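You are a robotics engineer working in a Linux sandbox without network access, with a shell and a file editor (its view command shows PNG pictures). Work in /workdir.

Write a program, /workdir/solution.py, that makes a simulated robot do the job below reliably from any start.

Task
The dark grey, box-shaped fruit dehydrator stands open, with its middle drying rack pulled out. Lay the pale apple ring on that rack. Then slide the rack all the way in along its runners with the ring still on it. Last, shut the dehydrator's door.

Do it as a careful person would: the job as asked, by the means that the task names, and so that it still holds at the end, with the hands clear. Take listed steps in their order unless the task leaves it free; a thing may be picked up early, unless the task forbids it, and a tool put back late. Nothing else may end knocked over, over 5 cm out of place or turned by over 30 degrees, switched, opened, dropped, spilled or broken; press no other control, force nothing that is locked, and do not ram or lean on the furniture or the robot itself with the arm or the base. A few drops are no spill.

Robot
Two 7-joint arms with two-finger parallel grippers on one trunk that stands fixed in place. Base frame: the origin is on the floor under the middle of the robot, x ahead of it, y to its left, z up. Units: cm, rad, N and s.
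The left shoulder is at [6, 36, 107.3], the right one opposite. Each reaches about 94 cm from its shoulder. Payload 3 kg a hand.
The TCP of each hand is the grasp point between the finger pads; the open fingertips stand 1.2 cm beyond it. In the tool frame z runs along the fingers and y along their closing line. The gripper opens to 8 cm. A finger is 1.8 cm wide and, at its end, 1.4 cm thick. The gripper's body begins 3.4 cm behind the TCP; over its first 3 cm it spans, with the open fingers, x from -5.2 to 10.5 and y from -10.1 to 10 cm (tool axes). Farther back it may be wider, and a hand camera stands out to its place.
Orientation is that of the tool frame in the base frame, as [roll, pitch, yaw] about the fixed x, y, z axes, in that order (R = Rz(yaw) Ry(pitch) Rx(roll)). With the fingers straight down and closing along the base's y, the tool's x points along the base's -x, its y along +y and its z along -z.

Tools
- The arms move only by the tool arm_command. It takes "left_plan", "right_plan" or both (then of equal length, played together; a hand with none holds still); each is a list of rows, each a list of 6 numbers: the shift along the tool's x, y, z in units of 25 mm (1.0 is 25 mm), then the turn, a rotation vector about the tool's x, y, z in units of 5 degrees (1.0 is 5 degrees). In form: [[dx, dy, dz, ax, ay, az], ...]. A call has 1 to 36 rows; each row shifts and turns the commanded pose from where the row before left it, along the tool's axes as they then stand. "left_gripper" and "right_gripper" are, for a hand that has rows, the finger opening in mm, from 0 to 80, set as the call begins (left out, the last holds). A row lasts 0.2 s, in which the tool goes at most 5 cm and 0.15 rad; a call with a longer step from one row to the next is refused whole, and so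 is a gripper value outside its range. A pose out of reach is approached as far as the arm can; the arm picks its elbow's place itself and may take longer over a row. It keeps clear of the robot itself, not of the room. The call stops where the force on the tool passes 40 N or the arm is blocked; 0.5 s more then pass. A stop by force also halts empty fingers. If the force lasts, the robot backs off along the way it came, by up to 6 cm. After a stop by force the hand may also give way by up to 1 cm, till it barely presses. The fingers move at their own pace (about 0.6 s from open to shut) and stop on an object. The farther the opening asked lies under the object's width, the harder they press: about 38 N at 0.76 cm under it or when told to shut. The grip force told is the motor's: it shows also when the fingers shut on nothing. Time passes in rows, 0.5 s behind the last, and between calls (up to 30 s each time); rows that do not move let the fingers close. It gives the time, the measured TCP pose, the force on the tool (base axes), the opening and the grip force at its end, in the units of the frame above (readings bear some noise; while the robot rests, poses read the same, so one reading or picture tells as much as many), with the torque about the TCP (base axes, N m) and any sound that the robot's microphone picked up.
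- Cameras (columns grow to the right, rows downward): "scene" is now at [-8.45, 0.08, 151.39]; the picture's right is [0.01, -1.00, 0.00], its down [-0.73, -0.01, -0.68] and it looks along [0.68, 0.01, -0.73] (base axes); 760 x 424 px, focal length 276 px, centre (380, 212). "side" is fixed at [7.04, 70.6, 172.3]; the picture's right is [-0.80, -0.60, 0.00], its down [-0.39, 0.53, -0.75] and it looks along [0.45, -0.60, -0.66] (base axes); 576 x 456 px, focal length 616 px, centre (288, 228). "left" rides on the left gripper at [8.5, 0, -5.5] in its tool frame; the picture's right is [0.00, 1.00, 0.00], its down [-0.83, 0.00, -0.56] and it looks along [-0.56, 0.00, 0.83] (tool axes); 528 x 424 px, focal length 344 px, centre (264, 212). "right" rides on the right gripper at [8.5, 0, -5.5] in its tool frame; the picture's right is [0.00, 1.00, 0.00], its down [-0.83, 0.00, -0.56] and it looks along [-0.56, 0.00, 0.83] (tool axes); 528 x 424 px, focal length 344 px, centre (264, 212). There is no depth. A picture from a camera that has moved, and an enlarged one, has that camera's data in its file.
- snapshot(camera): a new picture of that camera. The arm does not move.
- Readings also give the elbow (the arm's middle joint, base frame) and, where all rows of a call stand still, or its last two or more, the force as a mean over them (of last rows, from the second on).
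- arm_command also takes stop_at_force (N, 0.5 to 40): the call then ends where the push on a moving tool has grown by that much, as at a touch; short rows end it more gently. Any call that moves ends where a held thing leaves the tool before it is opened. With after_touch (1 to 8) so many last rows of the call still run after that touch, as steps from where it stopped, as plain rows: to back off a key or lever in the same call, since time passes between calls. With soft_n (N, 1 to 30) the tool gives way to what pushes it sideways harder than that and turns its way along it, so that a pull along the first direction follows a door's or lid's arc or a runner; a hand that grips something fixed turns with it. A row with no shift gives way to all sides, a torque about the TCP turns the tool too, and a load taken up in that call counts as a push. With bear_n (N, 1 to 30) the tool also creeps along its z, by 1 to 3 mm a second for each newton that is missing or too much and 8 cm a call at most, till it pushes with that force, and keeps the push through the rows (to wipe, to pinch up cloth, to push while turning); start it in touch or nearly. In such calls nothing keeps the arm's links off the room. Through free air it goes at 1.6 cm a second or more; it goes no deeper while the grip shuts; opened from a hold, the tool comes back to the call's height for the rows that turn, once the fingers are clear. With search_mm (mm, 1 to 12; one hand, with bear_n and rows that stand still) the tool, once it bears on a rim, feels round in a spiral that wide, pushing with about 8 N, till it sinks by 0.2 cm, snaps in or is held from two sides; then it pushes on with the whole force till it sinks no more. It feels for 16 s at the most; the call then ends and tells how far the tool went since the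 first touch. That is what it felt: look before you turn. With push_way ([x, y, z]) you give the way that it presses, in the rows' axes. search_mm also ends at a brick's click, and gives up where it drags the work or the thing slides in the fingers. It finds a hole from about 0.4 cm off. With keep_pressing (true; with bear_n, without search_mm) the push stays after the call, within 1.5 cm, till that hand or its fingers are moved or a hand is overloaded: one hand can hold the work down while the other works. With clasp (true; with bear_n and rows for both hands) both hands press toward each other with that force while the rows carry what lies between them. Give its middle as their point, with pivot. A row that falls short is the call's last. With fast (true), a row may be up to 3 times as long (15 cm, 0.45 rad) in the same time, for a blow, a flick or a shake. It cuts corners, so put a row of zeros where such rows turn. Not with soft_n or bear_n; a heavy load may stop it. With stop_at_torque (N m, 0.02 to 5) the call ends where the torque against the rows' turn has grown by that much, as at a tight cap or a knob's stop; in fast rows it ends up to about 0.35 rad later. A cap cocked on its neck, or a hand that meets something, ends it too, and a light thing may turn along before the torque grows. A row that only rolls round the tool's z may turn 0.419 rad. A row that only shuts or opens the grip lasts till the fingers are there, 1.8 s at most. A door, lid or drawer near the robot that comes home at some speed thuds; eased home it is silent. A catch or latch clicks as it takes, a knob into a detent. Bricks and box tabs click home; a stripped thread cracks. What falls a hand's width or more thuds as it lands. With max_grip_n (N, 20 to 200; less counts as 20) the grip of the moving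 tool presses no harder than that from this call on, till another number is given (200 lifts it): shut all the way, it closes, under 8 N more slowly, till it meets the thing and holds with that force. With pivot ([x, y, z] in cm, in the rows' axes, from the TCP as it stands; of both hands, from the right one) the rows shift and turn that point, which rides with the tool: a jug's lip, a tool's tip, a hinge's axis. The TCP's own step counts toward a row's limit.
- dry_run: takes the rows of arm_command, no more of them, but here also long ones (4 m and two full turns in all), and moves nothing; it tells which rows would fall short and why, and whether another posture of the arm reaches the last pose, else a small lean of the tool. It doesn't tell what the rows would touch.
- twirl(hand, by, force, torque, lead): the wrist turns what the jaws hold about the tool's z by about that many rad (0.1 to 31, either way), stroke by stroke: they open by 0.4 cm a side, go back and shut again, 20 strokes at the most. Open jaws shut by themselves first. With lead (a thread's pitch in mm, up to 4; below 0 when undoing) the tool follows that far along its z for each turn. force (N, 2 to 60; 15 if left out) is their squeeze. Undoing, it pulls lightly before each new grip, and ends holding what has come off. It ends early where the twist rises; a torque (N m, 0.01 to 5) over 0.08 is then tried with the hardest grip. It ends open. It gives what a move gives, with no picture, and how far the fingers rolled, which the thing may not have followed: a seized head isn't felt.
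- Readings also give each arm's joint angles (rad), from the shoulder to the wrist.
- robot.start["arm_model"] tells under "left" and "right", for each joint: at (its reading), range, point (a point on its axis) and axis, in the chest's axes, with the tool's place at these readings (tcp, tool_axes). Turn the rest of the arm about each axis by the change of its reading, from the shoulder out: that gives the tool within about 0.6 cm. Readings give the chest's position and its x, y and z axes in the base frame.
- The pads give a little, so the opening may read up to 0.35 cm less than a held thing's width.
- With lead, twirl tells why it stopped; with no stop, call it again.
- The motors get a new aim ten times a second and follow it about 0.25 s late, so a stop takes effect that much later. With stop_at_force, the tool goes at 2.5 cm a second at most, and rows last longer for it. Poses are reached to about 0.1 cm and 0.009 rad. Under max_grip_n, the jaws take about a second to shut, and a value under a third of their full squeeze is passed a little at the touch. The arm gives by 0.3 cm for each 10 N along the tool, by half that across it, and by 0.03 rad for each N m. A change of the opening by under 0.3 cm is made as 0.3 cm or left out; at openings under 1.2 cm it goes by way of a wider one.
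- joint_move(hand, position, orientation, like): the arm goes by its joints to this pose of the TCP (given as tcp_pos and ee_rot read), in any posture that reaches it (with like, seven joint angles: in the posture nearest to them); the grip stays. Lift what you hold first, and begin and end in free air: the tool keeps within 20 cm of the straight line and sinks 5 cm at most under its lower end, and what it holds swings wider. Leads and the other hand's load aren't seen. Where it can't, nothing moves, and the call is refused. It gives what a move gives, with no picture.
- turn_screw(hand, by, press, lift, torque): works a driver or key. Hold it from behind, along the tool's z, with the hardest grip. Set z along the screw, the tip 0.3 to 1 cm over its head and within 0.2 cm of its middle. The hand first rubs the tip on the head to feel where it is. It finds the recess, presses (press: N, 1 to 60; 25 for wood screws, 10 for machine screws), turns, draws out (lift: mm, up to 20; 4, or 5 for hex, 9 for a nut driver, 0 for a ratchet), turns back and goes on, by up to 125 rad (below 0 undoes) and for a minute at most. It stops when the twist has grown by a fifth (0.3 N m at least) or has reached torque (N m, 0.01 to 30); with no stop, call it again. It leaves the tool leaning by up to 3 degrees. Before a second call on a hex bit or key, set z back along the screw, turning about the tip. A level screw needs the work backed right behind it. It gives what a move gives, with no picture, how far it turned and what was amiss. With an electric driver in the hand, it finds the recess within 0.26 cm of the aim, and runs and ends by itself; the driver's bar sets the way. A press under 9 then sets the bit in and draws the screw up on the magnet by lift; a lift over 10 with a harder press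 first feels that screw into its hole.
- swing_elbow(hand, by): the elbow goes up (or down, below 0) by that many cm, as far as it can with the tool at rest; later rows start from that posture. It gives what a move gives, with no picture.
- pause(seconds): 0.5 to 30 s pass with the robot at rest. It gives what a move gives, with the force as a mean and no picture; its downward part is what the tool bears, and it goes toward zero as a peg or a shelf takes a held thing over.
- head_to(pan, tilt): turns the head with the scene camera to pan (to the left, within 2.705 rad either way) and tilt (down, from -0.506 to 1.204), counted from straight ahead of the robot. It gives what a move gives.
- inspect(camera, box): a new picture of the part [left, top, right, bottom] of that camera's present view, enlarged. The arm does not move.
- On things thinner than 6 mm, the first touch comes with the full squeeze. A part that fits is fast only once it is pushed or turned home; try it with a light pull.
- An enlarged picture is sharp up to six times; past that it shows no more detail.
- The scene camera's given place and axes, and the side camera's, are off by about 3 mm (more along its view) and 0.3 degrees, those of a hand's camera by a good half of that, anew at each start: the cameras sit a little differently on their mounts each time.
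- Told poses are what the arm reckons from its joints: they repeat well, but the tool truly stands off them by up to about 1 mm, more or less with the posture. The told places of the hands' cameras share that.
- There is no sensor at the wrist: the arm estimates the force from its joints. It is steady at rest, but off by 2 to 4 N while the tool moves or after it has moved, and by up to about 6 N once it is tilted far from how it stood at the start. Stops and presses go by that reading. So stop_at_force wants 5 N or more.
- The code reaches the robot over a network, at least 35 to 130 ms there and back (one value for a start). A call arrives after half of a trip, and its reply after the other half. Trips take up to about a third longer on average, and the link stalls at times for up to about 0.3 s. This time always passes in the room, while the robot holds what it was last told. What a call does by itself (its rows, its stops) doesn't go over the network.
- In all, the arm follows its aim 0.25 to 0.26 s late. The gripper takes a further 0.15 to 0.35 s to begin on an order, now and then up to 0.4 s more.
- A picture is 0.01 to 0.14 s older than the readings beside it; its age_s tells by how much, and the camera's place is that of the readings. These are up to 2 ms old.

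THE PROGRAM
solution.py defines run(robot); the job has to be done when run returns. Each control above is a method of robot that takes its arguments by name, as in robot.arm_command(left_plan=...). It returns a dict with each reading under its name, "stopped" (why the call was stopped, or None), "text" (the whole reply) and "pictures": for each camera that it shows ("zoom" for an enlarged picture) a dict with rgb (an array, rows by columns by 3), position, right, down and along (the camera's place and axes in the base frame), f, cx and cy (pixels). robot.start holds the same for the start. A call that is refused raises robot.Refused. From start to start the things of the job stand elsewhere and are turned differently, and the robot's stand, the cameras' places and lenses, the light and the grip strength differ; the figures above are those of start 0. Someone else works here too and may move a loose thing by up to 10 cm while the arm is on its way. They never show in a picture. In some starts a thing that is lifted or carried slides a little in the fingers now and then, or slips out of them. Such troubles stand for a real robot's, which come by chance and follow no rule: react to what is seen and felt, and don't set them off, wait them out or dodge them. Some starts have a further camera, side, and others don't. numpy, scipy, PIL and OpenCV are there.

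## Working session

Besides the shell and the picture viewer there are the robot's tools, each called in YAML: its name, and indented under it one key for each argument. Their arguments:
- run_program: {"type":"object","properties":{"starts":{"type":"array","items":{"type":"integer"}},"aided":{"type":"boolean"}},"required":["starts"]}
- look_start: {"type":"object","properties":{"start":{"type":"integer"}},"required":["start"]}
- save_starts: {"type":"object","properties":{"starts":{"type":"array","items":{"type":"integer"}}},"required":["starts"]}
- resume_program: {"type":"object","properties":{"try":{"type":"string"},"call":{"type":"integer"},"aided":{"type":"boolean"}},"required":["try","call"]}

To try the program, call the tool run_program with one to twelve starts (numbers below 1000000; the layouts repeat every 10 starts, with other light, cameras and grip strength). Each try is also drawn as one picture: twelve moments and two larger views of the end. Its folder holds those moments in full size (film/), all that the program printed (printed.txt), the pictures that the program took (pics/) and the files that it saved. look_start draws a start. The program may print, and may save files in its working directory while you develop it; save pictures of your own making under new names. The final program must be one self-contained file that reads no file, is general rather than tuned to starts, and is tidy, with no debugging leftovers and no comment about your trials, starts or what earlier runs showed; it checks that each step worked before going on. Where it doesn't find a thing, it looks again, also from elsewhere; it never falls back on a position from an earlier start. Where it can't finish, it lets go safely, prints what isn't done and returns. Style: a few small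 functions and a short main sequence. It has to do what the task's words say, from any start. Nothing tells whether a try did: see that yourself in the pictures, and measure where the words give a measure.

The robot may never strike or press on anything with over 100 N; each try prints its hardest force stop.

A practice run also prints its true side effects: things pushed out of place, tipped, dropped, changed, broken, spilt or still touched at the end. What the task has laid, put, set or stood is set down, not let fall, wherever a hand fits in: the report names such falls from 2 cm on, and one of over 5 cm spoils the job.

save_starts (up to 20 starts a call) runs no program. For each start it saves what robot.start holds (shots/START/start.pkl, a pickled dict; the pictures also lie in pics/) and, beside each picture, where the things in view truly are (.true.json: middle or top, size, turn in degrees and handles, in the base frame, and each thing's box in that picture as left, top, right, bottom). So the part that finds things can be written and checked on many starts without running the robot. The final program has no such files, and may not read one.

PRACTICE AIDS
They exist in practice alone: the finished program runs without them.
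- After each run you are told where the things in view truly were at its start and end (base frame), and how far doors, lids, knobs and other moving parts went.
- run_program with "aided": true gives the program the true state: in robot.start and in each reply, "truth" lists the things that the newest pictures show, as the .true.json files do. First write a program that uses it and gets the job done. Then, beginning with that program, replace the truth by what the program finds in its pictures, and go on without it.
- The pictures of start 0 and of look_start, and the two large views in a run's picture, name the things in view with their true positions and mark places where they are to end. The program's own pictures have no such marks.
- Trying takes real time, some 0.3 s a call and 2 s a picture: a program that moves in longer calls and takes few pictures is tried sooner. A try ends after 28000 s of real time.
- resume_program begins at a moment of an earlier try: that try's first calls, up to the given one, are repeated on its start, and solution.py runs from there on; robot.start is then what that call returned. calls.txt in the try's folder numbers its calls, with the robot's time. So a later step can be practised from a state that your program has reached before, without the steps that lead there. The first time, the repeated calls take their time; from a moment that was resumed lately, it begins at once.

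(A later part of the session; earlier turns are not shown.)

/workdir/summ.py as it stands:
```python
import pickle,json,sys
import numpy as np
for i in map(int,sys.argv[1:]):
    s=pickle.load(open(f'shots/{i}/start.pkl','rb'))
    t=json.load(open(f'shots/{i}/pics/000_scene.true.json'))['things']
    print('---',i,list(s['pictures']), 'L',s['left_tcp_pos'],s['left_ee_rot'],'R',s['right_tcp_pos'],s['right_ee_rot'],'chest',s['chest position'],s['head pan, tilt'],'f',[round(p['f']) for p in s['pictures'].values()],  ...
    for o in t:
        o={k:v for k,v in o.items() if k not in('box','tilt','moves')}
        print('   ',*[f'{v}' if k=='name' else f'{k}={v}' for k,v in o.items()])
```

View /workdir/pics/m0.png

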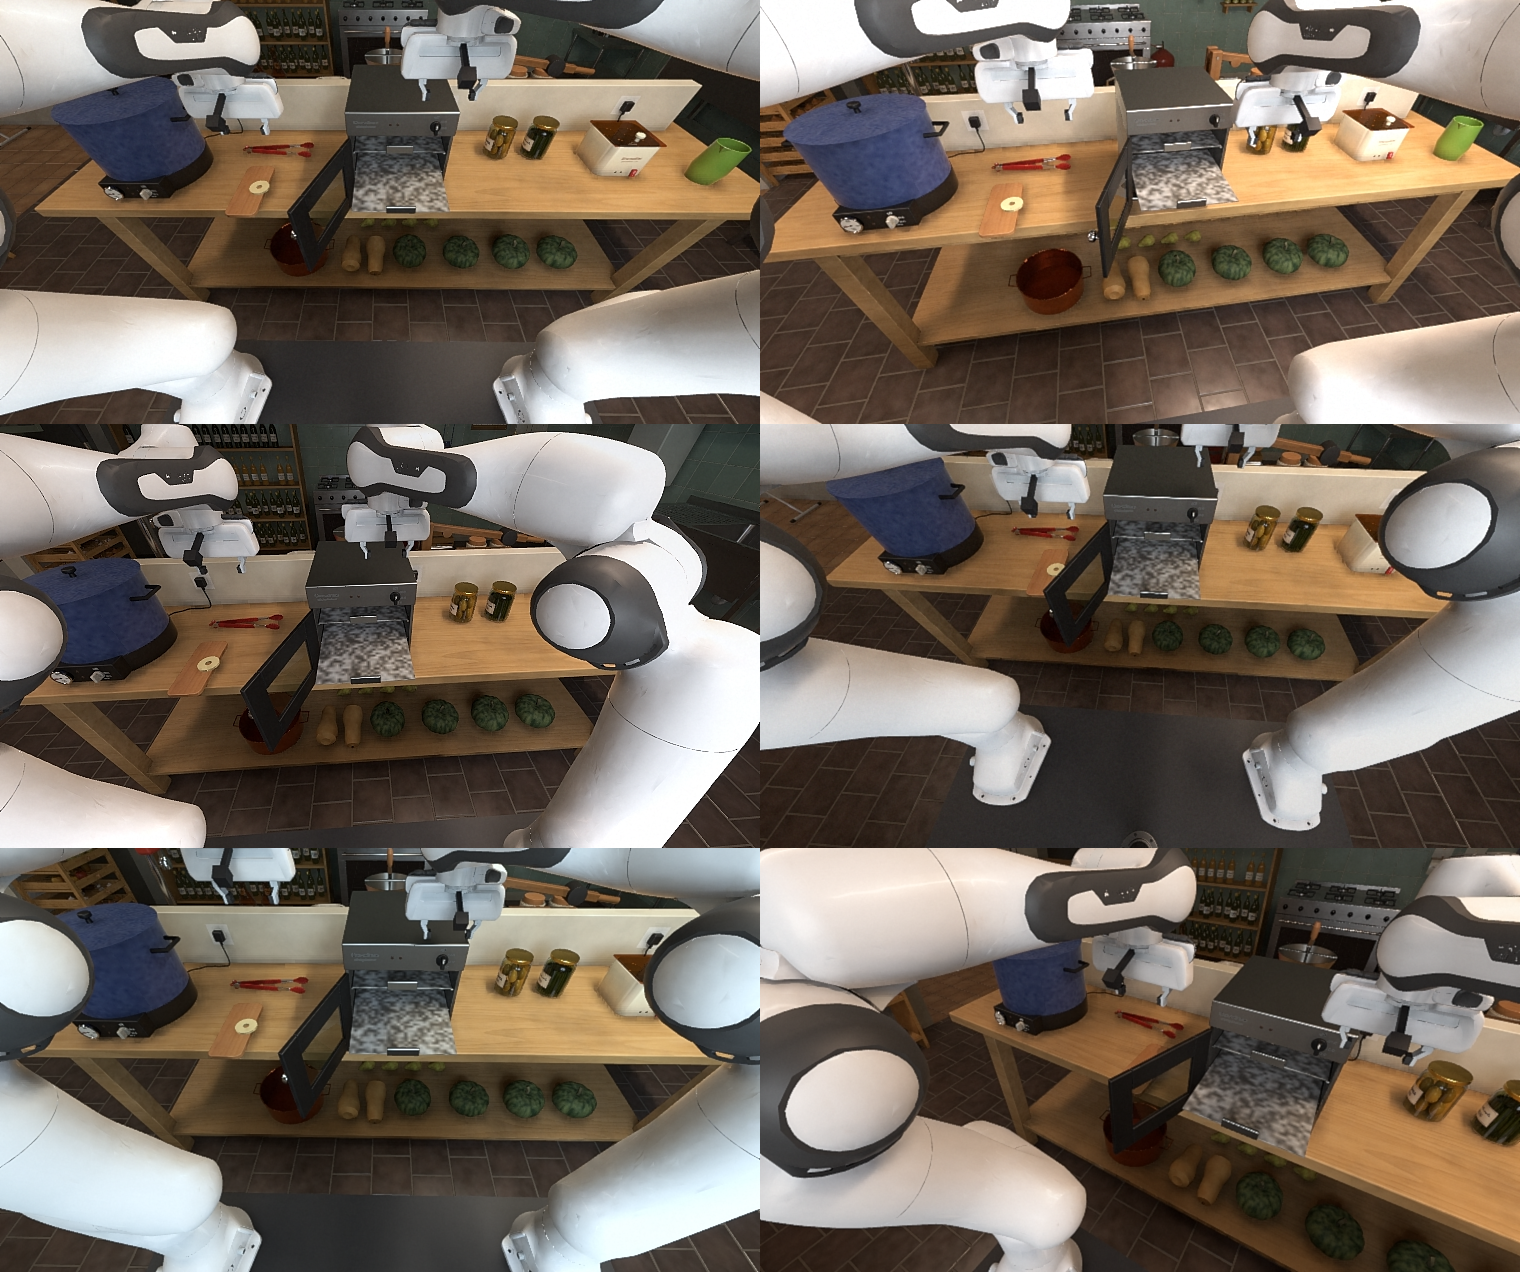

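View /workdir/pics/m1.png

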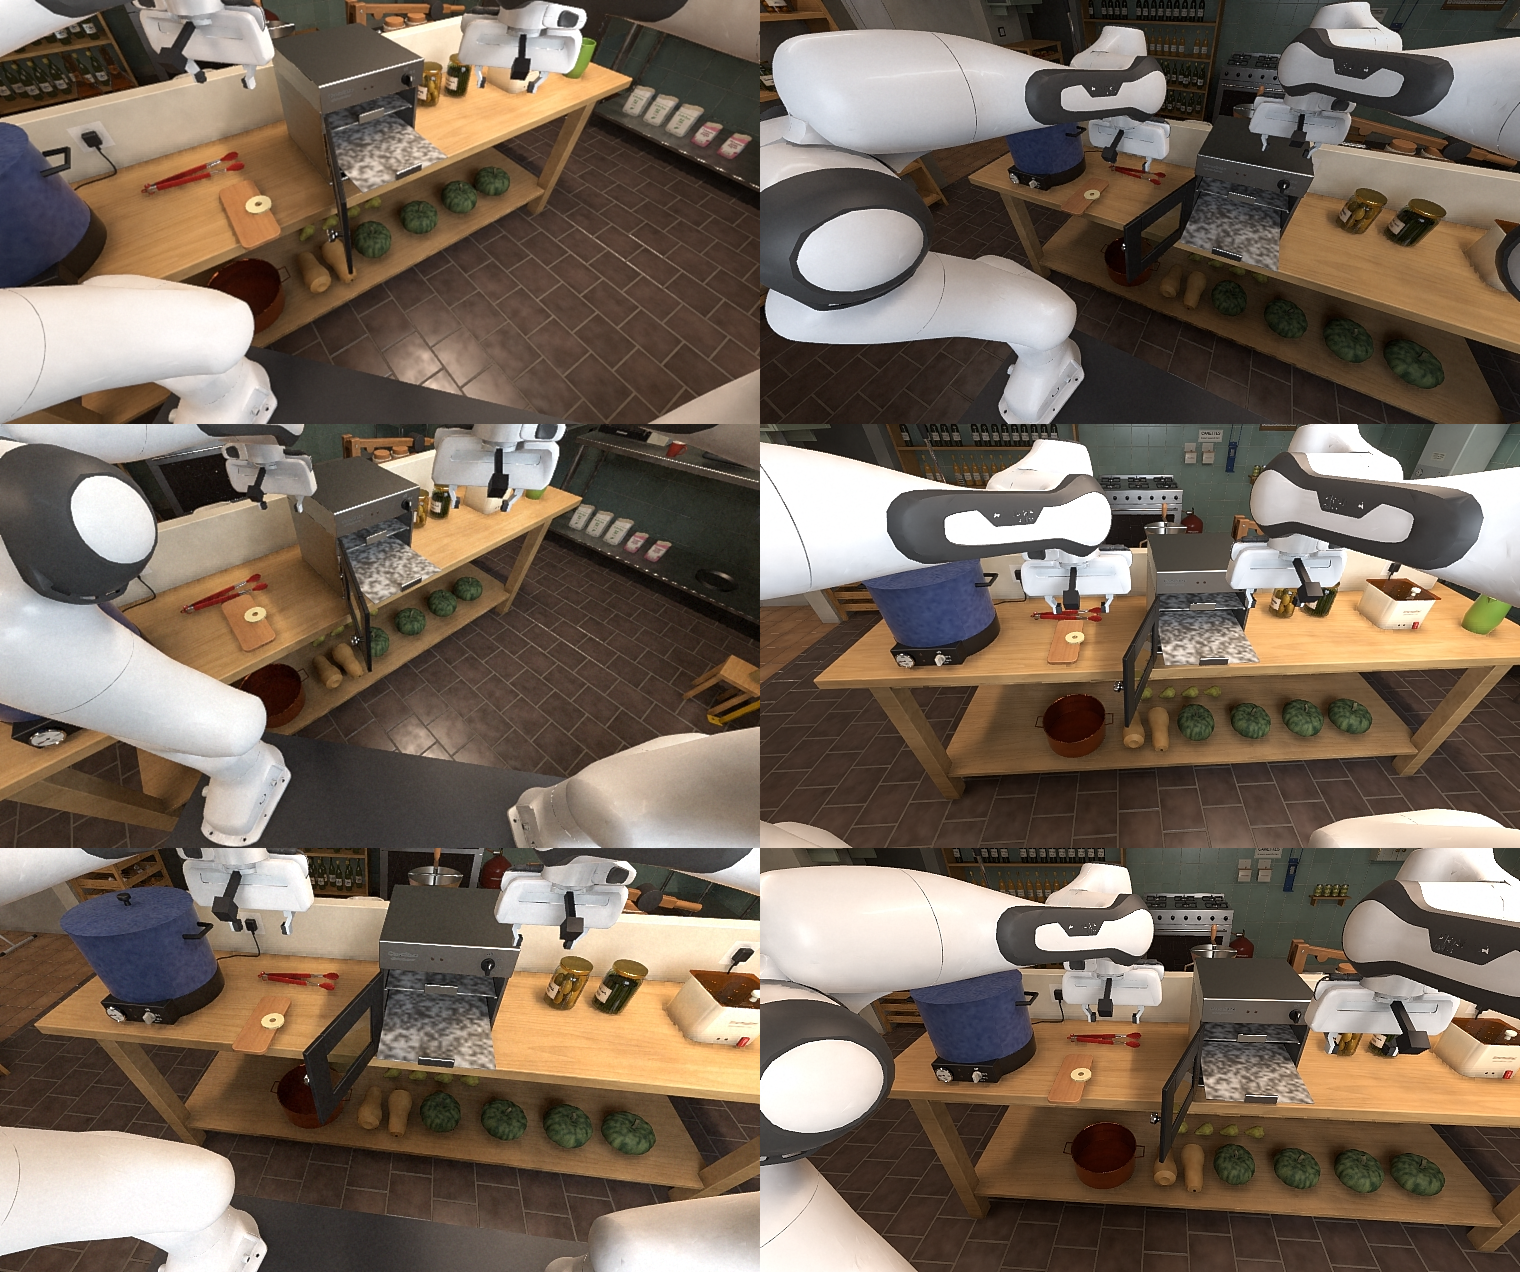

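```bash
cd /workdir; python3 -c "
from PIL import Image
for c in ['left','right']:
  W=Image.new('RGB',(528*3,424*3))
  for k in range(9):
    i=k+1
    W.paste(Image.open(f'shots/{i}/pics/000_{c}.png'),((k%3)*528,(k//3)*424))
  W.save(f'pics/m_{c}.png')
"; python3 summ.py 12 13 14 15 16 17 18 19 | grep -E "^---|ring c|fruit"| cut -c1-250
```

```text
--- 12 ['scene', 'right', 'left', 'side'] L [44.52, 29.73, 120.01] [3.142, -0.002, 3.142] R [47.6, -9.34, 116.56] [3.141, 0.0, -3.141] chest [0.02, -0.01, 107.29] [0.035, 0.735] f [328, 344, 344, 567] [ -8.05   0.28 152.12]
    apple ring centre=[62.0, 52.0, 87.7] size=[6.6, 6.6, 0.7] yaw=180.0 foot_top_z=[87.4, 88.1]
    fruit dehydrator centre=[75.2, 0.0, 101.5] size=[30.0, 33.5, 31.0] yaw=-90.0 foot_top_z=[86.0, 117.0]
--- 13 ['scene', 'right', 'left', 'side'] L [52.77, 35.22, 124.01] [-3.141, 0.0, 3.14] R [61.49, -20.0, 120.28] [3.142, 0.0, 3.14] chest [-0.01, 0.01, 107.31] [0.265, 0.89] f [266, 344, 344, 626] [ -9.06   2.   150.89]
    apple ring centre=[62.0, 35.9, 87.7] size=[6.6, 6.6, 0.7] yaw=180.0 foot_top_z=[87.4, 88.1]
    fruit dehydrator centre=[75.2, 0.0, 101.5] size=[30.0, 33.5, 31.0] yaw=-90.0 foot_top_z=[86.0, 117.0]
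--- 14 ['scene', 'right', 'left', 'side'] L [60.64, 27.71, 117.82] [3.141, 0.002, 3.142] R [60.72, -26.8, 119.11] [-3.141, 0.002, -3.14] chest [-0.01, 0.0, 107.3] [-0.023, 0.831] f [312, 344, 344, 626] [ -8.49  -0.18 151.34]
    apple ring centre=[62.0, 42.9, 87.7] size=[6.6, 6.6, 0.7] yaw=180.0 foot_top_z=[87.4, 88.1]
    fruit dehydrator centre=[75.2, -5.0, 101.5] size=[30.0, 33.5, 31.0] yaw=-90.0 foot_top_z=[86.0, 117.0]
--- 15 ['scene', 'right', 'left', 'side'] L [42.29, 38.67, 118.61] [3.141, -0.002, 3.14] R [55.9, -2.4, 126.27] [3.141, 0.0, 3.14] chest [-0.01, -0.01, 107.29] [0.45, 0.792] f [263, 344, 344, 626] [ -9.11   3.53 151.65]
    apple ring centre=[62.0, 41.1, 87.7] size=[6.6, 6.6, 0.7] yaw=180.0 foot_top_z=[87.4, 88.1]
    fruit dehydrator centre=[75.3, 10.0, 101.5] size=[30.0, 33.5, 31.0] yaw=-90.0 foot_top_z=[86.0, 117.0]
--- 16 ['scene', 'right', 'left', 'side'] L [42.33, 41.9, 120.63] [3.14, 0.003, 3.138] R [54.03, -8.55, 118.47] [3.141, 0.0, 3.14] chest [0.01, -0.0, 107.3] [0.569, 0.721] f [270, 344, 344, 552] [ -9.31   4.53 152.23]
    apple ring centre=[47.3, 47.4, 87.7] size=[6.6, 6.6, 0.7] yaw=-135.0 foot_top_z=[87.4, 88.1]
    fruit dehydrator centre=[81.5, 32.0, 101.5] size=[30.0, 33.5, 31.0] yaw=-45.0 foot_top_z=[86.0, 117.0]
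--- 17 ['scene', 'right', 'left', 'side'] L [52.6, 40.58, 120.42] [3.142, 0.0, -3.141] R [47.73, -9.14, 116.6] [-3.142, 0.0, -3.14] chest [0.01, -0.01, 107.3] [0.433, 0.747] f [311, 344, 344, 550] [ -8.87   3.48 152.03]
    apple ring centre=[62.0, 56.4, 87.7] size=[6.6, 6.6, 0.7] yaw=180.0 foot_top_z=[87.4, 88.1]
    fruit dehydrator centre=[75.2, 0.0, 101.5] size=[30.0, 33.5, 31.0] yaw=-90.0 foot_top_z=[86.0, 117.0]
--- 18 ['scene', 'right', 'left', 'side'] L [55.11, 32.96, 124.35] [-3.14, 0.0, -3.141] R [47.58, -9.53, 123.63] [3.142, -0.002, 3.14] chest [-0.01, 0.01, 107.31] [0.569, 0.913] f [266, 344, 344, 524] [-10.09   4.03 150.72]
    apple ring centre=[47.4, 50.3, 87.7] size=[6.6, 6.6, 0.7] yaw=-135.0 foot_top_z=[87.4, 88.1]
    fruit dehydrator centre=[81.5, 24.9, 101.5] size=[30.0, 33.5, 31.0] yaw=-45.0 foot_top_z=[86.0, 117.0]
--- 19 ['scene', 'right', 'left', 'side'] L [59.28, 14.63, 120.67] [-3.142, 0.0, 3.139] R [55.65, -36.6, 121.14] [-3.142, 0.0, 3.14] chest [0.0, 0.0, 107.28] [-0.342, 0.654] f [288, 344, 344, 425] [ -8.23  -2.9  152.81]
    apple ring centre=[84.0, 17.0, 87.7] size=[6.6, 6.6, 0.7] yaw=180.0 foot_top_z=[87.4, 88.1]
    fruit dehydrator centre=[90.2, -25.0, 101.5] size=[30.0, 33.5, 31.0] yaw=-90.0 foot_top_z=[86.0, 117.0]
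```

View /workdir/pics/m_left.png

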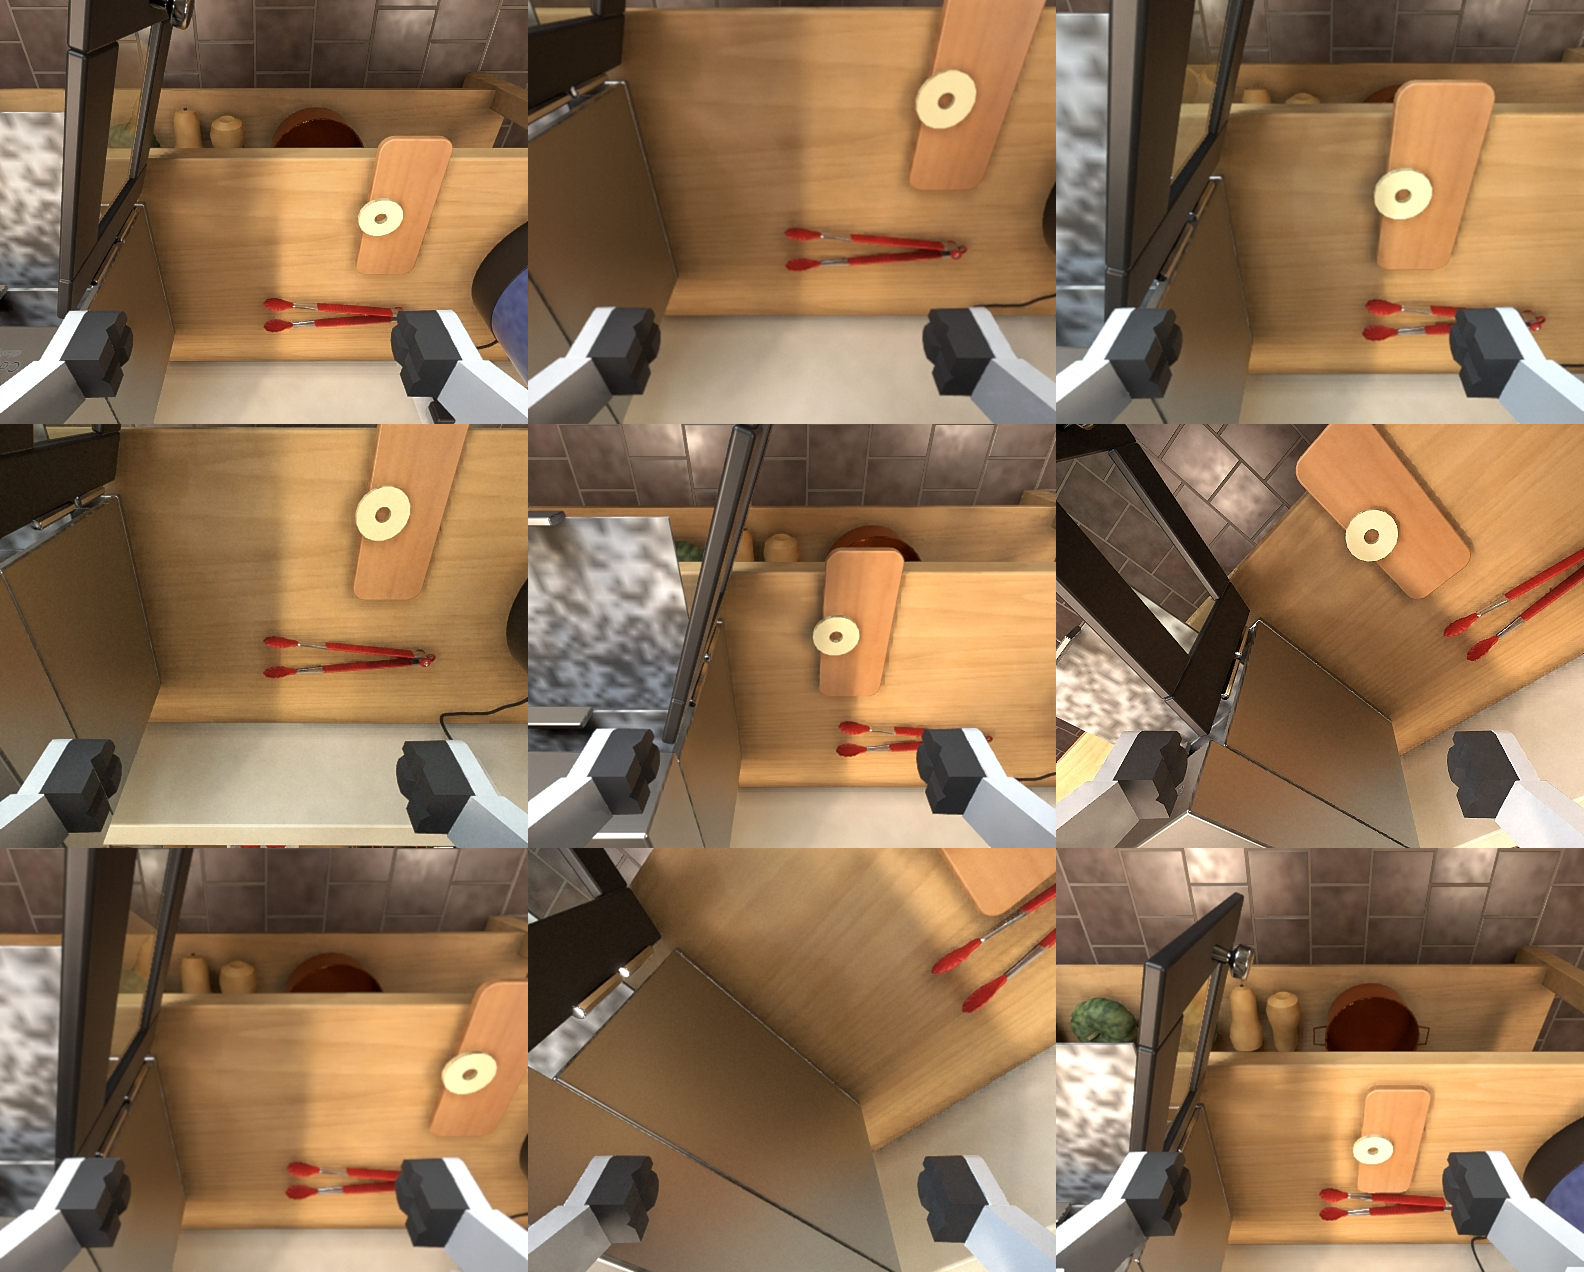

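View /workdir/pics/m_right.png

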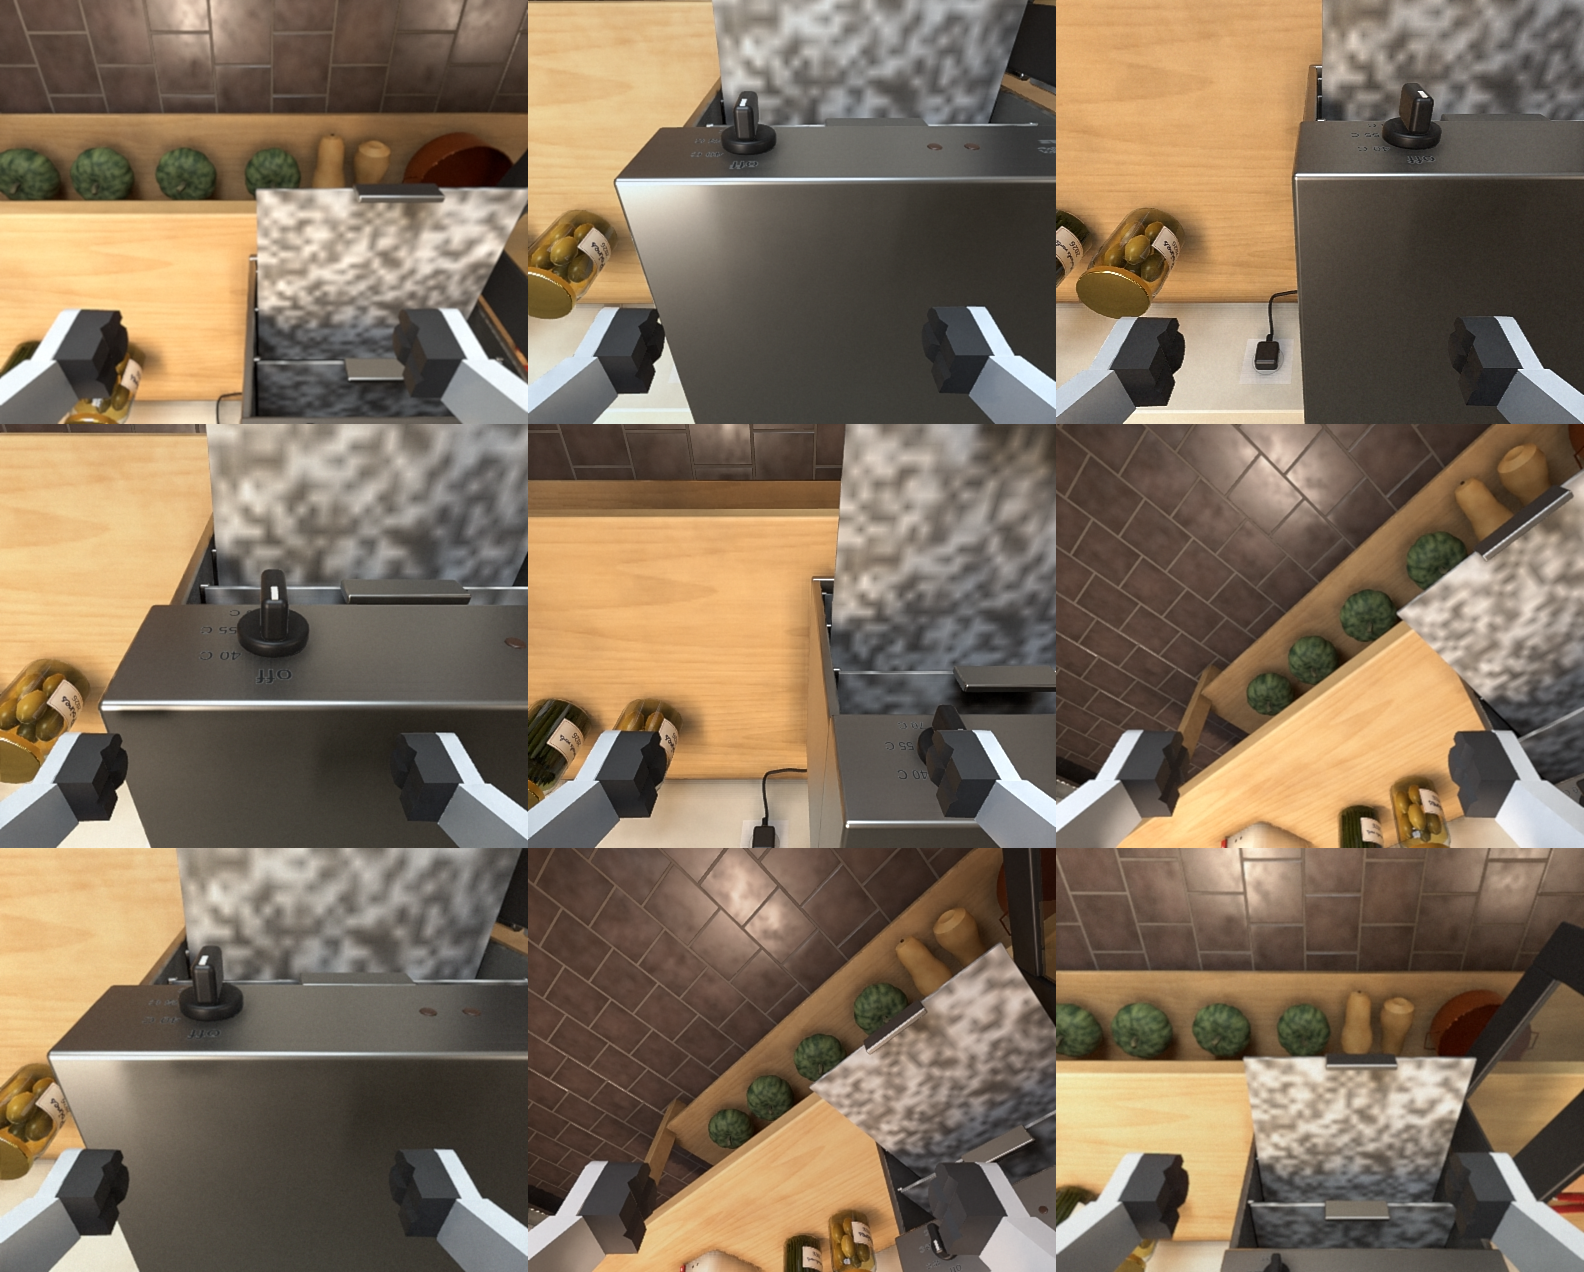

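```bash
mkdir -p /workdir/dev; cd /workdir; cat > dev/base.py <<'E'
import numpy as np, cv2, pickle
from scipy.spatial.transform import Rotation as Rot

def rz(a): return Rot.from_euler('z', a).as_matrix()
def tool(heading, lean=0.0):
    return rz(heading) @ Rot.from_euler('y', -lean).as_matrix() @ np.diag([-1., 1., -1.])

class Bot:
    def __init__(s, robot):
        s.r = robot; s.last = robot.start; s.n = 0; s.log=[]
    def keep(s, rep, tag=''):
        s.last = rep
        s.log.append((tag, {k: v for k, v in rep.items()}))
        return rep
    def pose(s, h):
        return np.array(s.last[h+'_tcp_pos'], float), Rot.from_euler('xyz', s.last[h+'_ee_rot']).as_matrix()
    def rows(s, h, way, step, turn=0.12):
        p, R = s.pose(h); rows = []
        for q, S in way:
            q = np.array(q, float)
            rv = Rot.from_matrix(R.T @ S).as_rotvec()
            n = max(1, int(np.ceil(max(np.linalg.norm(q-p)/step, np.linalg.norm(rv)/turn))))
            d = (q-p)/n; dR = Rot.from_rotvec(rv/n).as_matrix()
            for _ in range(n):
                rows.append([*(R.T @ d/2.5), *(np.degrees(rv/n)/5)]); R = R @ dR
            p = q
        return [[float(x) for x in r] for r in rows]
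    def go(s, h, way, step=3.5, grip=None, tag='', **kw):
        rows = s.rows(h, way, step)
        for i in range(0, len(rows), 36):
            a = {h+'_plan': rows[i:i+36], **kw}
            if grip is not None: a[h+'_gripper'] = grip
            rep = s.keep(s.r.arm_command(**a), tag)
            if rep['stopped']: break
        s.show(h, tag, way[-1][0])
        return rep
    def grip(s, h, mm, n=4, **kw):
        rep = s.keep(s.r.arm_command(**{h+'_plan': [[0]*6]*n, h+'_gripper': mm}, **kw), 'grip')
        s.show(h, 'grip'); return rep
    def show(s, h, tag, want=None):
        r = s.last
        print(tag, h, 't', r['time'], 'pos', r[h+'_tcp_pos'], 'want', None if want is None else np.round(want, 2), 'F', r[h+'_ft_force'], 'gap', r[h+'_finger_gap'], r[h+'_grasp_force'], 'q', r[h+'_joint angles'], 'elbow', r[h+'_elbow'], 'STOP' if r['stopped'] else '', r['stopped'] or '', list(r.get('pictures', {})))
        extra=[l for l in r['text'].split('\n') if not l.startswith(('left_','right_','chest','head','time'))]
        if extra: print('    ', extra)
E
cat > dev/a1.py <<'E'
def truth(rep, name, key):
    for t in rep['truth']['things'] if isinstance(rep['truth'], dict) else rep['truth']:
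        if t['name'] == name and key in t: return t
def run(robot):
    b = Bot(robot); s = robot.start
    print(type(s['truth']), str(s['truth'])[:300])
    ring = np.array(truth(s, 'apple ring', 'centre')['centre'])
    tray = truth(s, 'middle drying tray', 'handles'); door = truth(s, 'dehydrator door', 'pivot')
    u = -np.array(tray['axis']); u /= np.linalg.norm(u); yaw = np.arctan2(u[1], u[0]); v = np.array([-u[1], u[0], 0]); z = np.array([0,0,1.])
    H = np.array(door['pivot']); H[2] = 0
    O = H - 15*v
    def W(a, c, h): return O + a*u + c*v + h*z
    try:
        r = robot.inspect(camera='scene', box=[270, 50, 480, 280]); print({k:(v if k!='rgb' else v.shape) for k,v in r['pictures']['zoom'].items()}, list(r)); b.keep(r,'zoom') if 'left_tcp_pos' in r else None
        R = tool(yaw)
        b.go('left', [(ring + 14*z, R)], tag='above ring')
        b.go('left', [(ring + 4*z, R)], tag='near ring')
        b.go('left', [(ring + 0.2*z, R)], step=0.4, stop_at_force=6, tag='touch')
        p, _ = b.pose('left')
        b.go('left', [(p + 0.2*z, R)], tag='off')
        b.grip('left', 55, n=7, max_grip_n=20)
        b.go('left', [(p + 4*z, R)], step=1.5, tag='lift')
        pr, Rr = b.pose('right')
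        b.go('right', [(np.array([35, -45, 125.]), tool(0))], tag='right away')
        top = p.copy(); top[2] = 118
        b.go('left', [(top, R)], tag='up')
        b.go('left', [(W(-9, 0, 118), R)], tag='over')
        b.go('left', [(W(-9, 0, 100), R)], tag='down')
        b.go('left', [(W(-9, 0, 97), R)], step=0.4, stop_at_force=6, tag='lay')
        b.grip('left', 80)
        b.go('left', [(W(-9, 0, 118), R)], tag='up')
        b.go('left', [(W(-15, 30, 122), R)], tag='away')
        R2 = tool(yaw, np.radians(60))
        b.go('right', [(W(-21, 0, 110), R2)], grip=0, tag='pre push')
        b.go('right', [(W(-20, 0, 98.2), R2)], tag='pre push')
        b.go('right', [(W(-8, 0, 98.2), R2)], step=0.5, stop_at_force=15, tag='push')
        b.go('right', [(W(3, 0, 98.2), R2)], step=0.5, stop_at_force=15, tag='push')
        b.go('right', [(W(-15, 0, 100), R2)], tag='back')
        b.go('right', [(np.array([30, -45, 120.]), tool(0))], tag='right away')
    finally:
        pickle.dump(b.log, open('log.pkl', 'wb'))
E
cat dev/base.py dev/a1.py > solution.py
```

```text
(no output)
```

run_program:
  starts: [0]
  aided: true

```text
start 0: the program ran to its end; ended at 50 s after 21 calls; force stops 0; side effects: none; picture: runs/002_start0/film.png
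truly, at the start (base frame, cm): apple ring middle [62.0, 42.3, 87.7], turned 180.0 degrees; middle drying tray top [55.0, -5.0, 96.4], turned -180.0 degrees; middle drying tray middle [56.3, -5.0, 96.2], slid to 18.0 (shut 0.0, open 20.0); dehydrator door middle [43.9, 14.5, 98.0], turned to 110.0 degrees (shut 0.0, open 110.0); dehydrator dial middle [57.4, -14.0, 113.2], turned to 0.0 degrees (shut 0.0, open 150.0); apple ring board middle [62.0, 45.3, 86.7], turned 180.0 degrees; top drying tray middle [74.3, -5.0, 103.2], slid to 0.0 (shut 0.0, open 20.0); fruit dehydrator middle [75.2, -5.0, 101.5], turned -90.0 degrees
truly, at the end (base frame, cm): apple ring middle [67.5, -4.9, 96.7], turned -176.0 degrees; middle drying tray middle [74.3, -5.0, 96.2], slid to 0.0 (shut 0.0, open 20.0); dehydrator door middle [43.9, 14.5, 98.0], turned to 110.0 degrees (shut 0.0, open 110.0); dehydrator dial middle [57.4, -14.0, 113.2], turned to 0.0 degrees (shut 0.0, open 150.0); apple ring board middle [62.0, 45.3, 86.7], turned -180.0 degrees
truly, parts that move: middle drying tray slides from 0 (shut) to 200 (open) mm: 180 at the start, -0 to 180 on the way, 0 at the end; dehydrator door turns from 0 (shut) to 110 (open) degrees: 110 at the start, 110 to 110 on the way, 110 at the end; dehydrator dial turns from 0 (shut) to 150 (open) degrees: 0 at the start, 0 to 0 on the way, 0 at the end; top drying tray slides from 0 (shut) to 200 (open) mm: 0 at the start, 0 to 0 on the way, 0 at the end; steriliser thermostat turns from 0 (shut) to 160 (open) degrees: 0 at the start, 0 to 0 on the way, 0 at the end; bottom drying tray slides from 0 (shut) to 200 (open) mm: 0 at the start, 0 to 0 on the way, 0 at the end
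a turn about the tool's z of: [5.061, -1.222]"]
up left t 27.6 pos [49.52, -5.04, 118.07] want [ 49.5  -5.  118. ] F [-2.4, 2.5, 1.0] gap 7.97 0.2 q [0.382, 0.122, 0.4, 1.644, -0.049, 1.386, 0.784] elbow [15.38, 28.8, 137.71]   []
     ["left joints allow a turn about the tool's z of: [4.363, -1.222]"]
away left t 30.0 pos [43.46, 24.99, 122.1] want [ 43.5  25.  122. ] F [0.3, 1.0, -0.1] gap 7.97 0.0 q [0.19, -0.525, 0.073, 2.203, 0.035, 1.471, 0.251] elbow [-2.71, 37.1, 138.81]   []
     ["left joints allow a turn about the tool's z of: [5.061, -2.967]"]
pre push right t 33.2 pos [37.47, -5.07, 110.02] want [ 37.5  -5.  110. ] F [-0.7, -2.3, 0.9] gap 0.0 18.5 q [-0.087, -0.993, 1.075, 2.841, -0.049, 0.211, 1.077] elbow [-17.6, -26.68, 127.8]   []
     ["right joints allow a turn about the tool's z of: [1.92, -5.585]"]
pre push right t 35.3 pos [38.44, -4.92, 98.2] want [38.5 -5.  98.2] F [0.4, -0.8, 0.8] gap 0.0 18.5 q [-0.398, -0.991, 1.517, 2.885, -0.003, -0.089, 1.312] elbow [-14.99, -18.29, 125.0]   []
     ["right joints allow a turn about the tool's z of: [1.745, -5.934]"]
push right t 40.9 pos [50.55, -4.94, 98.18] want [50.5 -5.  98.2] F [-1.0, -1.6, 0.5] gap 0.0 18.8 q [-0.934, -0.923, 1.663, 2.642, -0.091, -0.283, 1.216] elbow [-2.71, -10.51, 125.69]   []
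     ["right joints allow a turn about the tool's z of: [2.269, -6.109]"]
push right t 45.4 pos [58.88, -4.88, 98.23] want [61.5 -5.  98.2] F [-1.8, -2.0, 1.1] gap 0.0 18.6 q [-1.253, -0.904, 1.787, 2.424, -0.138, -0.302, 1.171] elbow [5.62, -8.89, 125.5] STOP stopped in row 19 (right hand): the force on the tool changed by as much as was asked; the commanded pose now lies on the row's line, as far along as the tool got []
     ["right joints allow a turn about the tool's z of: [2.443, -6.109]", 'heard: thud', "stopped in row 19 (right hand): the force on the tool changed by as much as was asked; the commanded pose now lies on the row's line, as far along as the tool got"]
back right t 47.0 pos [43.62, -5.17, 99.98] want [ 43.5  -5.  100. ] F [1.3, -1.2, -0.1] gap 0.0 18.2 q [-0.59, -0.934, 1.515, 2.8, -0.01, -0.164, 1.194] elbow [-10.3, -15.2, 126.5]   []
     ["right joints allow a turn about the tool's z of: [3.665, -5.934]"]
right away right t 50.4 pos [29.84, -44.8, 120.02] want [ 30. -45. 120.] F [-0.1, 1.7, -0.1] gap 0.0 18.9 q [0.077, -1.03, -0.253, 2.527, -0.22, 1.621, -0.066] elbow [-16.69, -39.79, 130.41]   []
     ["right joints allow a turn about the tool's z of: [3.665, -4.538]"]
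```

```bash
cd /workdir; ls -R runs/002_start0; head -30 runs/002_start0/printed.txt | cut -c1-420; cat runs/002_start0/calls.txt | cut -c1-200 | head -30
```

```text
runs/002_start0:
calls.txt
film
film.png
log.pkl
pics
printed.txt
solution.py

runs/002_start0/film:
00_0s.png
01_6s.png
02_6s.png
03_14s.png
04_20s.png
05_26s.png
06_26s.png
07_33s.png
08_41s.png
09_47s.png
10_47s.png
11_50s.png

runs/002_start0/pics:
000_left.json
000_left.png
000_right.json
000_right.png
000_scene.json
000_scene.png
000_side.json
000_side.png
001_zoom.json
001_zoom.png
<class 'list'> [{'name': 'apple ring', 'centre': [62.0, 42.3, 87.7], 'size': [6.6, 6.6, 0.7], 'yaw': 180.0, 'tilt': 0, 'foot_top_z': [87.4, 88.1]}, {'name': 'middle drying tray', 'top': [55.0, -5.0, 96.4], 'size': [22.0, 24.0], 'yaw': -180.0}, {'name': 'middle drying tray', 'centre': [56.3, -5.0, 96.2], 'handles':
{'position': array([-8.4500e+00,  8.0000e-02,  1.5139e+02]), 'right': array([ 0.01, -1.  ,  0.  ]), 'down': array([-0.7342, -0.0073, -0.6789]), 'along': array([ 0.6788,  0.0068, -0.7343]), 'f': 508.9, 'cx': 389.2, 'cy': 298.6, 'age_s': 0.047, 'rgb': (424, 760, 3)} ['stopped', 'text', '1.84 times; it has an f, cx and cy of its own', 'truth', 'pictures']
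above ring left t 2.1 pos [62.06, 42.33, 101.7] want [ 62.   42.3 101.7] F [-0.7, 1.6, 2.4] gap 8.0 0.0 q [-0.051, 0.106, -0.063, 2.08, 0.007, 0.956, -0.119] elbow [17.51, 37.09, 137.79]   []
     ["left joints allow a turn about the tool's z of: [3.491, -2.094]"]
near ring left t 3.3 pos [61.96, 42.33, 91.71] want [62.  42.3 91.7] F [2.3, -0.1, 1.3] gap 8.0 0.1 q [-0.054, 0.257, -0.059, 2.164, 0.021, 0.721, -0.127] elbow [21.9, 37.4, 135.79]   []
     ["left joints allow a turn about the tool's z of: [3.665, -2.269]"]
touch left t 5.8 pos [62.02, 42.36, 88.69] want [62.  42.3 87.9] F [-0.2, 0.9, 1.7] gap 8.0 0.0 q [-0.056, 0.316, -0.056, 2.171, 0.024, 0.654, -0.129] elbow [23.59, 37.41, 134.8] STOP stopped in row 10 (left hand): the force on the tool changed by as much as was asked; the commanded pose now lies on the row's line, as far along as the tool got []
     ["left joints allow a turn about the tool's z of: [4.189, -2.793]", "stopped in row 10 (left hand): the force on the tool changed by as much as was asked; the commanded pose now lies on the row's line, as far along as the tool got"]
off left t 6.7 pos [62.0, 42.33, 88.89] want [62.02 42.36 88.89] F [-0.2, 0.8, 0.3] gap 8.0 0.0 q [-0.056, 0.311, -0.056, 2.171, 0.026, 0.66, -0.131] elbow [23.49, 37.5, 134.89]   []
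     ["left joints allow a turn about the tool's z of: [4.189, -2.793]"]
grip left t 9.4 pos [61.96, 42.34, 88.88] want None F [-0.3, 1.2, 0.2] gap 6.28 18.7 q [-0.056, 0.309, -0.056, 2.175, 0.026, 0.658, -0.133] elbow [23.4, 37.41, 134.9]   []
     ["left joints allow a turn about the tool's z of: [4.189, -2.793]"]
lift left t 10.7 pos [62.01, 42.32, 92.66] want [62.02 42.36 92.69] F [-0.6, 2.5, -0.4] gap 6.28 18.0 q [-0.054, 0.239, -0.059, 2.159, 0.019, 0.744, -0.126] elbow [21.4, 37.29, 136.09]   []
     ["left joints allow a turn about the tool's z of: [3.665, -2.269]"]
right away right t 14.0 pos [35.09, -44.89, 124.94] want [ 35. -45. 125.] F [-0.5, 0.0, 0.8] gap 8.0 0.0 q [0.138, -0.819, -0.264, 2.295, -0.192, 1.648, -0.059] elbow [-11.21, -40.62, 134.69]   []
     ["right joints allow a turn about the tool's z of: [3.84, -4.712]"]
up left t 16.2 pos [62.05, 42.47, 118.07] want [ 62.02  42.36 118.  ] F [-0.7, 1.4, -1.5] gap 6.26 18.0 q [-0.054, 0.005, -0.063, 1.778, 0.005, 1.363, -0.117] elbow [14.41, 37.0, 138.88]   []
     ["left joints allow a turn about the tool's z of: [3.491, -2.094]"]
over left t 20.0 pos [49.5, -4.98, 117.83] want [ 49.5  -5.  118. ] F [-0.3, 2.2, 0.4] gap 6.26 17.4 q [0.374, 0.115, 0.408, 1.66, -0.049, 1.37, 0.791] elbow [15.18, 28.9, 137.82]   []
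     ["left joints allow a turn about the tool's z of: [4.363, -1.222]"]
down left t 21.9 pos [49.55, -4.92, 100.03] want [ 49.5  -5.  100. ] F [-0.6, 0.2, -0.8] gap 6.26 16.8 q [0.386, 0.236, 0.389, 1.972, -0.11, 0.953, 0.831] elbow [18.51, 27.5, 136.29]   []
     ["left joints allow a turn about the tool's z of: [4.887, -1.222]"]
lay left t 24.0 pos [49.46, -4.94, 98.07] want [49.5 -5.  97. ] F [-2.3, 1.2, 0.5] gap 6.26 17.4 q [0.391, 0.262, 0.384, 1.991, -0.124, 0.909, 0.841] elbow [19.2, 27.21, 135.89] STOP stopped in row 7 (left hand): the force on the tool changed by as much as was asked; the commanded pose now lies on the row's line, as far along as the tool got []
     ["left joints allow a turn about the tool's z of: [5.061, -1.222]", "stopped in row 7 (left hand): the force on the tool changed by as much as was asked; the commanded pose now lies on the row's line, as far along as the tool got"]
grip left t 25.8 pos [49.46, -4.94, 98.07] want None F [-2.2, 1.2, 0.5] gap 7.97 0.0 q [0.391, 0.262, 0.384, 1.991, -0.124, 0.909, 0.841] elbow [19.2, 27.21, 135.89]   []
     ["left joints allow a turn about the tool's z of: [5.061, -1.222]"]
up left t 27.6 pos [49.52, -5.04, 118.07] want [ 49.5  -5.  118. ] F [-2.4, 2.5, 1.0] gap 7.97 0.2 q [0.382, 0.122, 0.4, 1.644, -0.049, 1.386, 0.784] elbow [15.38, 28.8, 137.71]   []
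     ["left joints allow a turn about the tool's z of: [4.363, -1.222]"]
away left t 30.0 pos [43.46, 24.99, 122.1] want [ 43.5  25.  122. ] F [0.3, 1.0, -0.1] gap 7.97 0.0 q [0.19, -0.525, 0.073, 2.203, 0.035, 1.471, 0.251] elbow [-2.71, 37.1, 138.81]   []
     ["left joints allow a turn about the tool's z of: [5.061, -2.967]"]
1 0.1 s inspect
2 2.1 s arm_command
3 3.3 s arm_command
4 5.8 s arm_command
5 6.7 s arm_command
6 9.4 s arm_command
7 10.7 s arm_command
8 14.0 s arm_command
9 16.2 s arm_command
10 20.0 s arm_command
11 21.9 s arm_command
12 24.0 s arm_command
13 25.8 s arm_command
14 27.6 s arm_command
15 30.0 s arm_command
16 33.2 s arm_command
17 35.3 s arm_command
18 40.9 s arm_command
19 45.4 s arm_command
20 47.0 s arm_command
21 50.4 s arm_command
```

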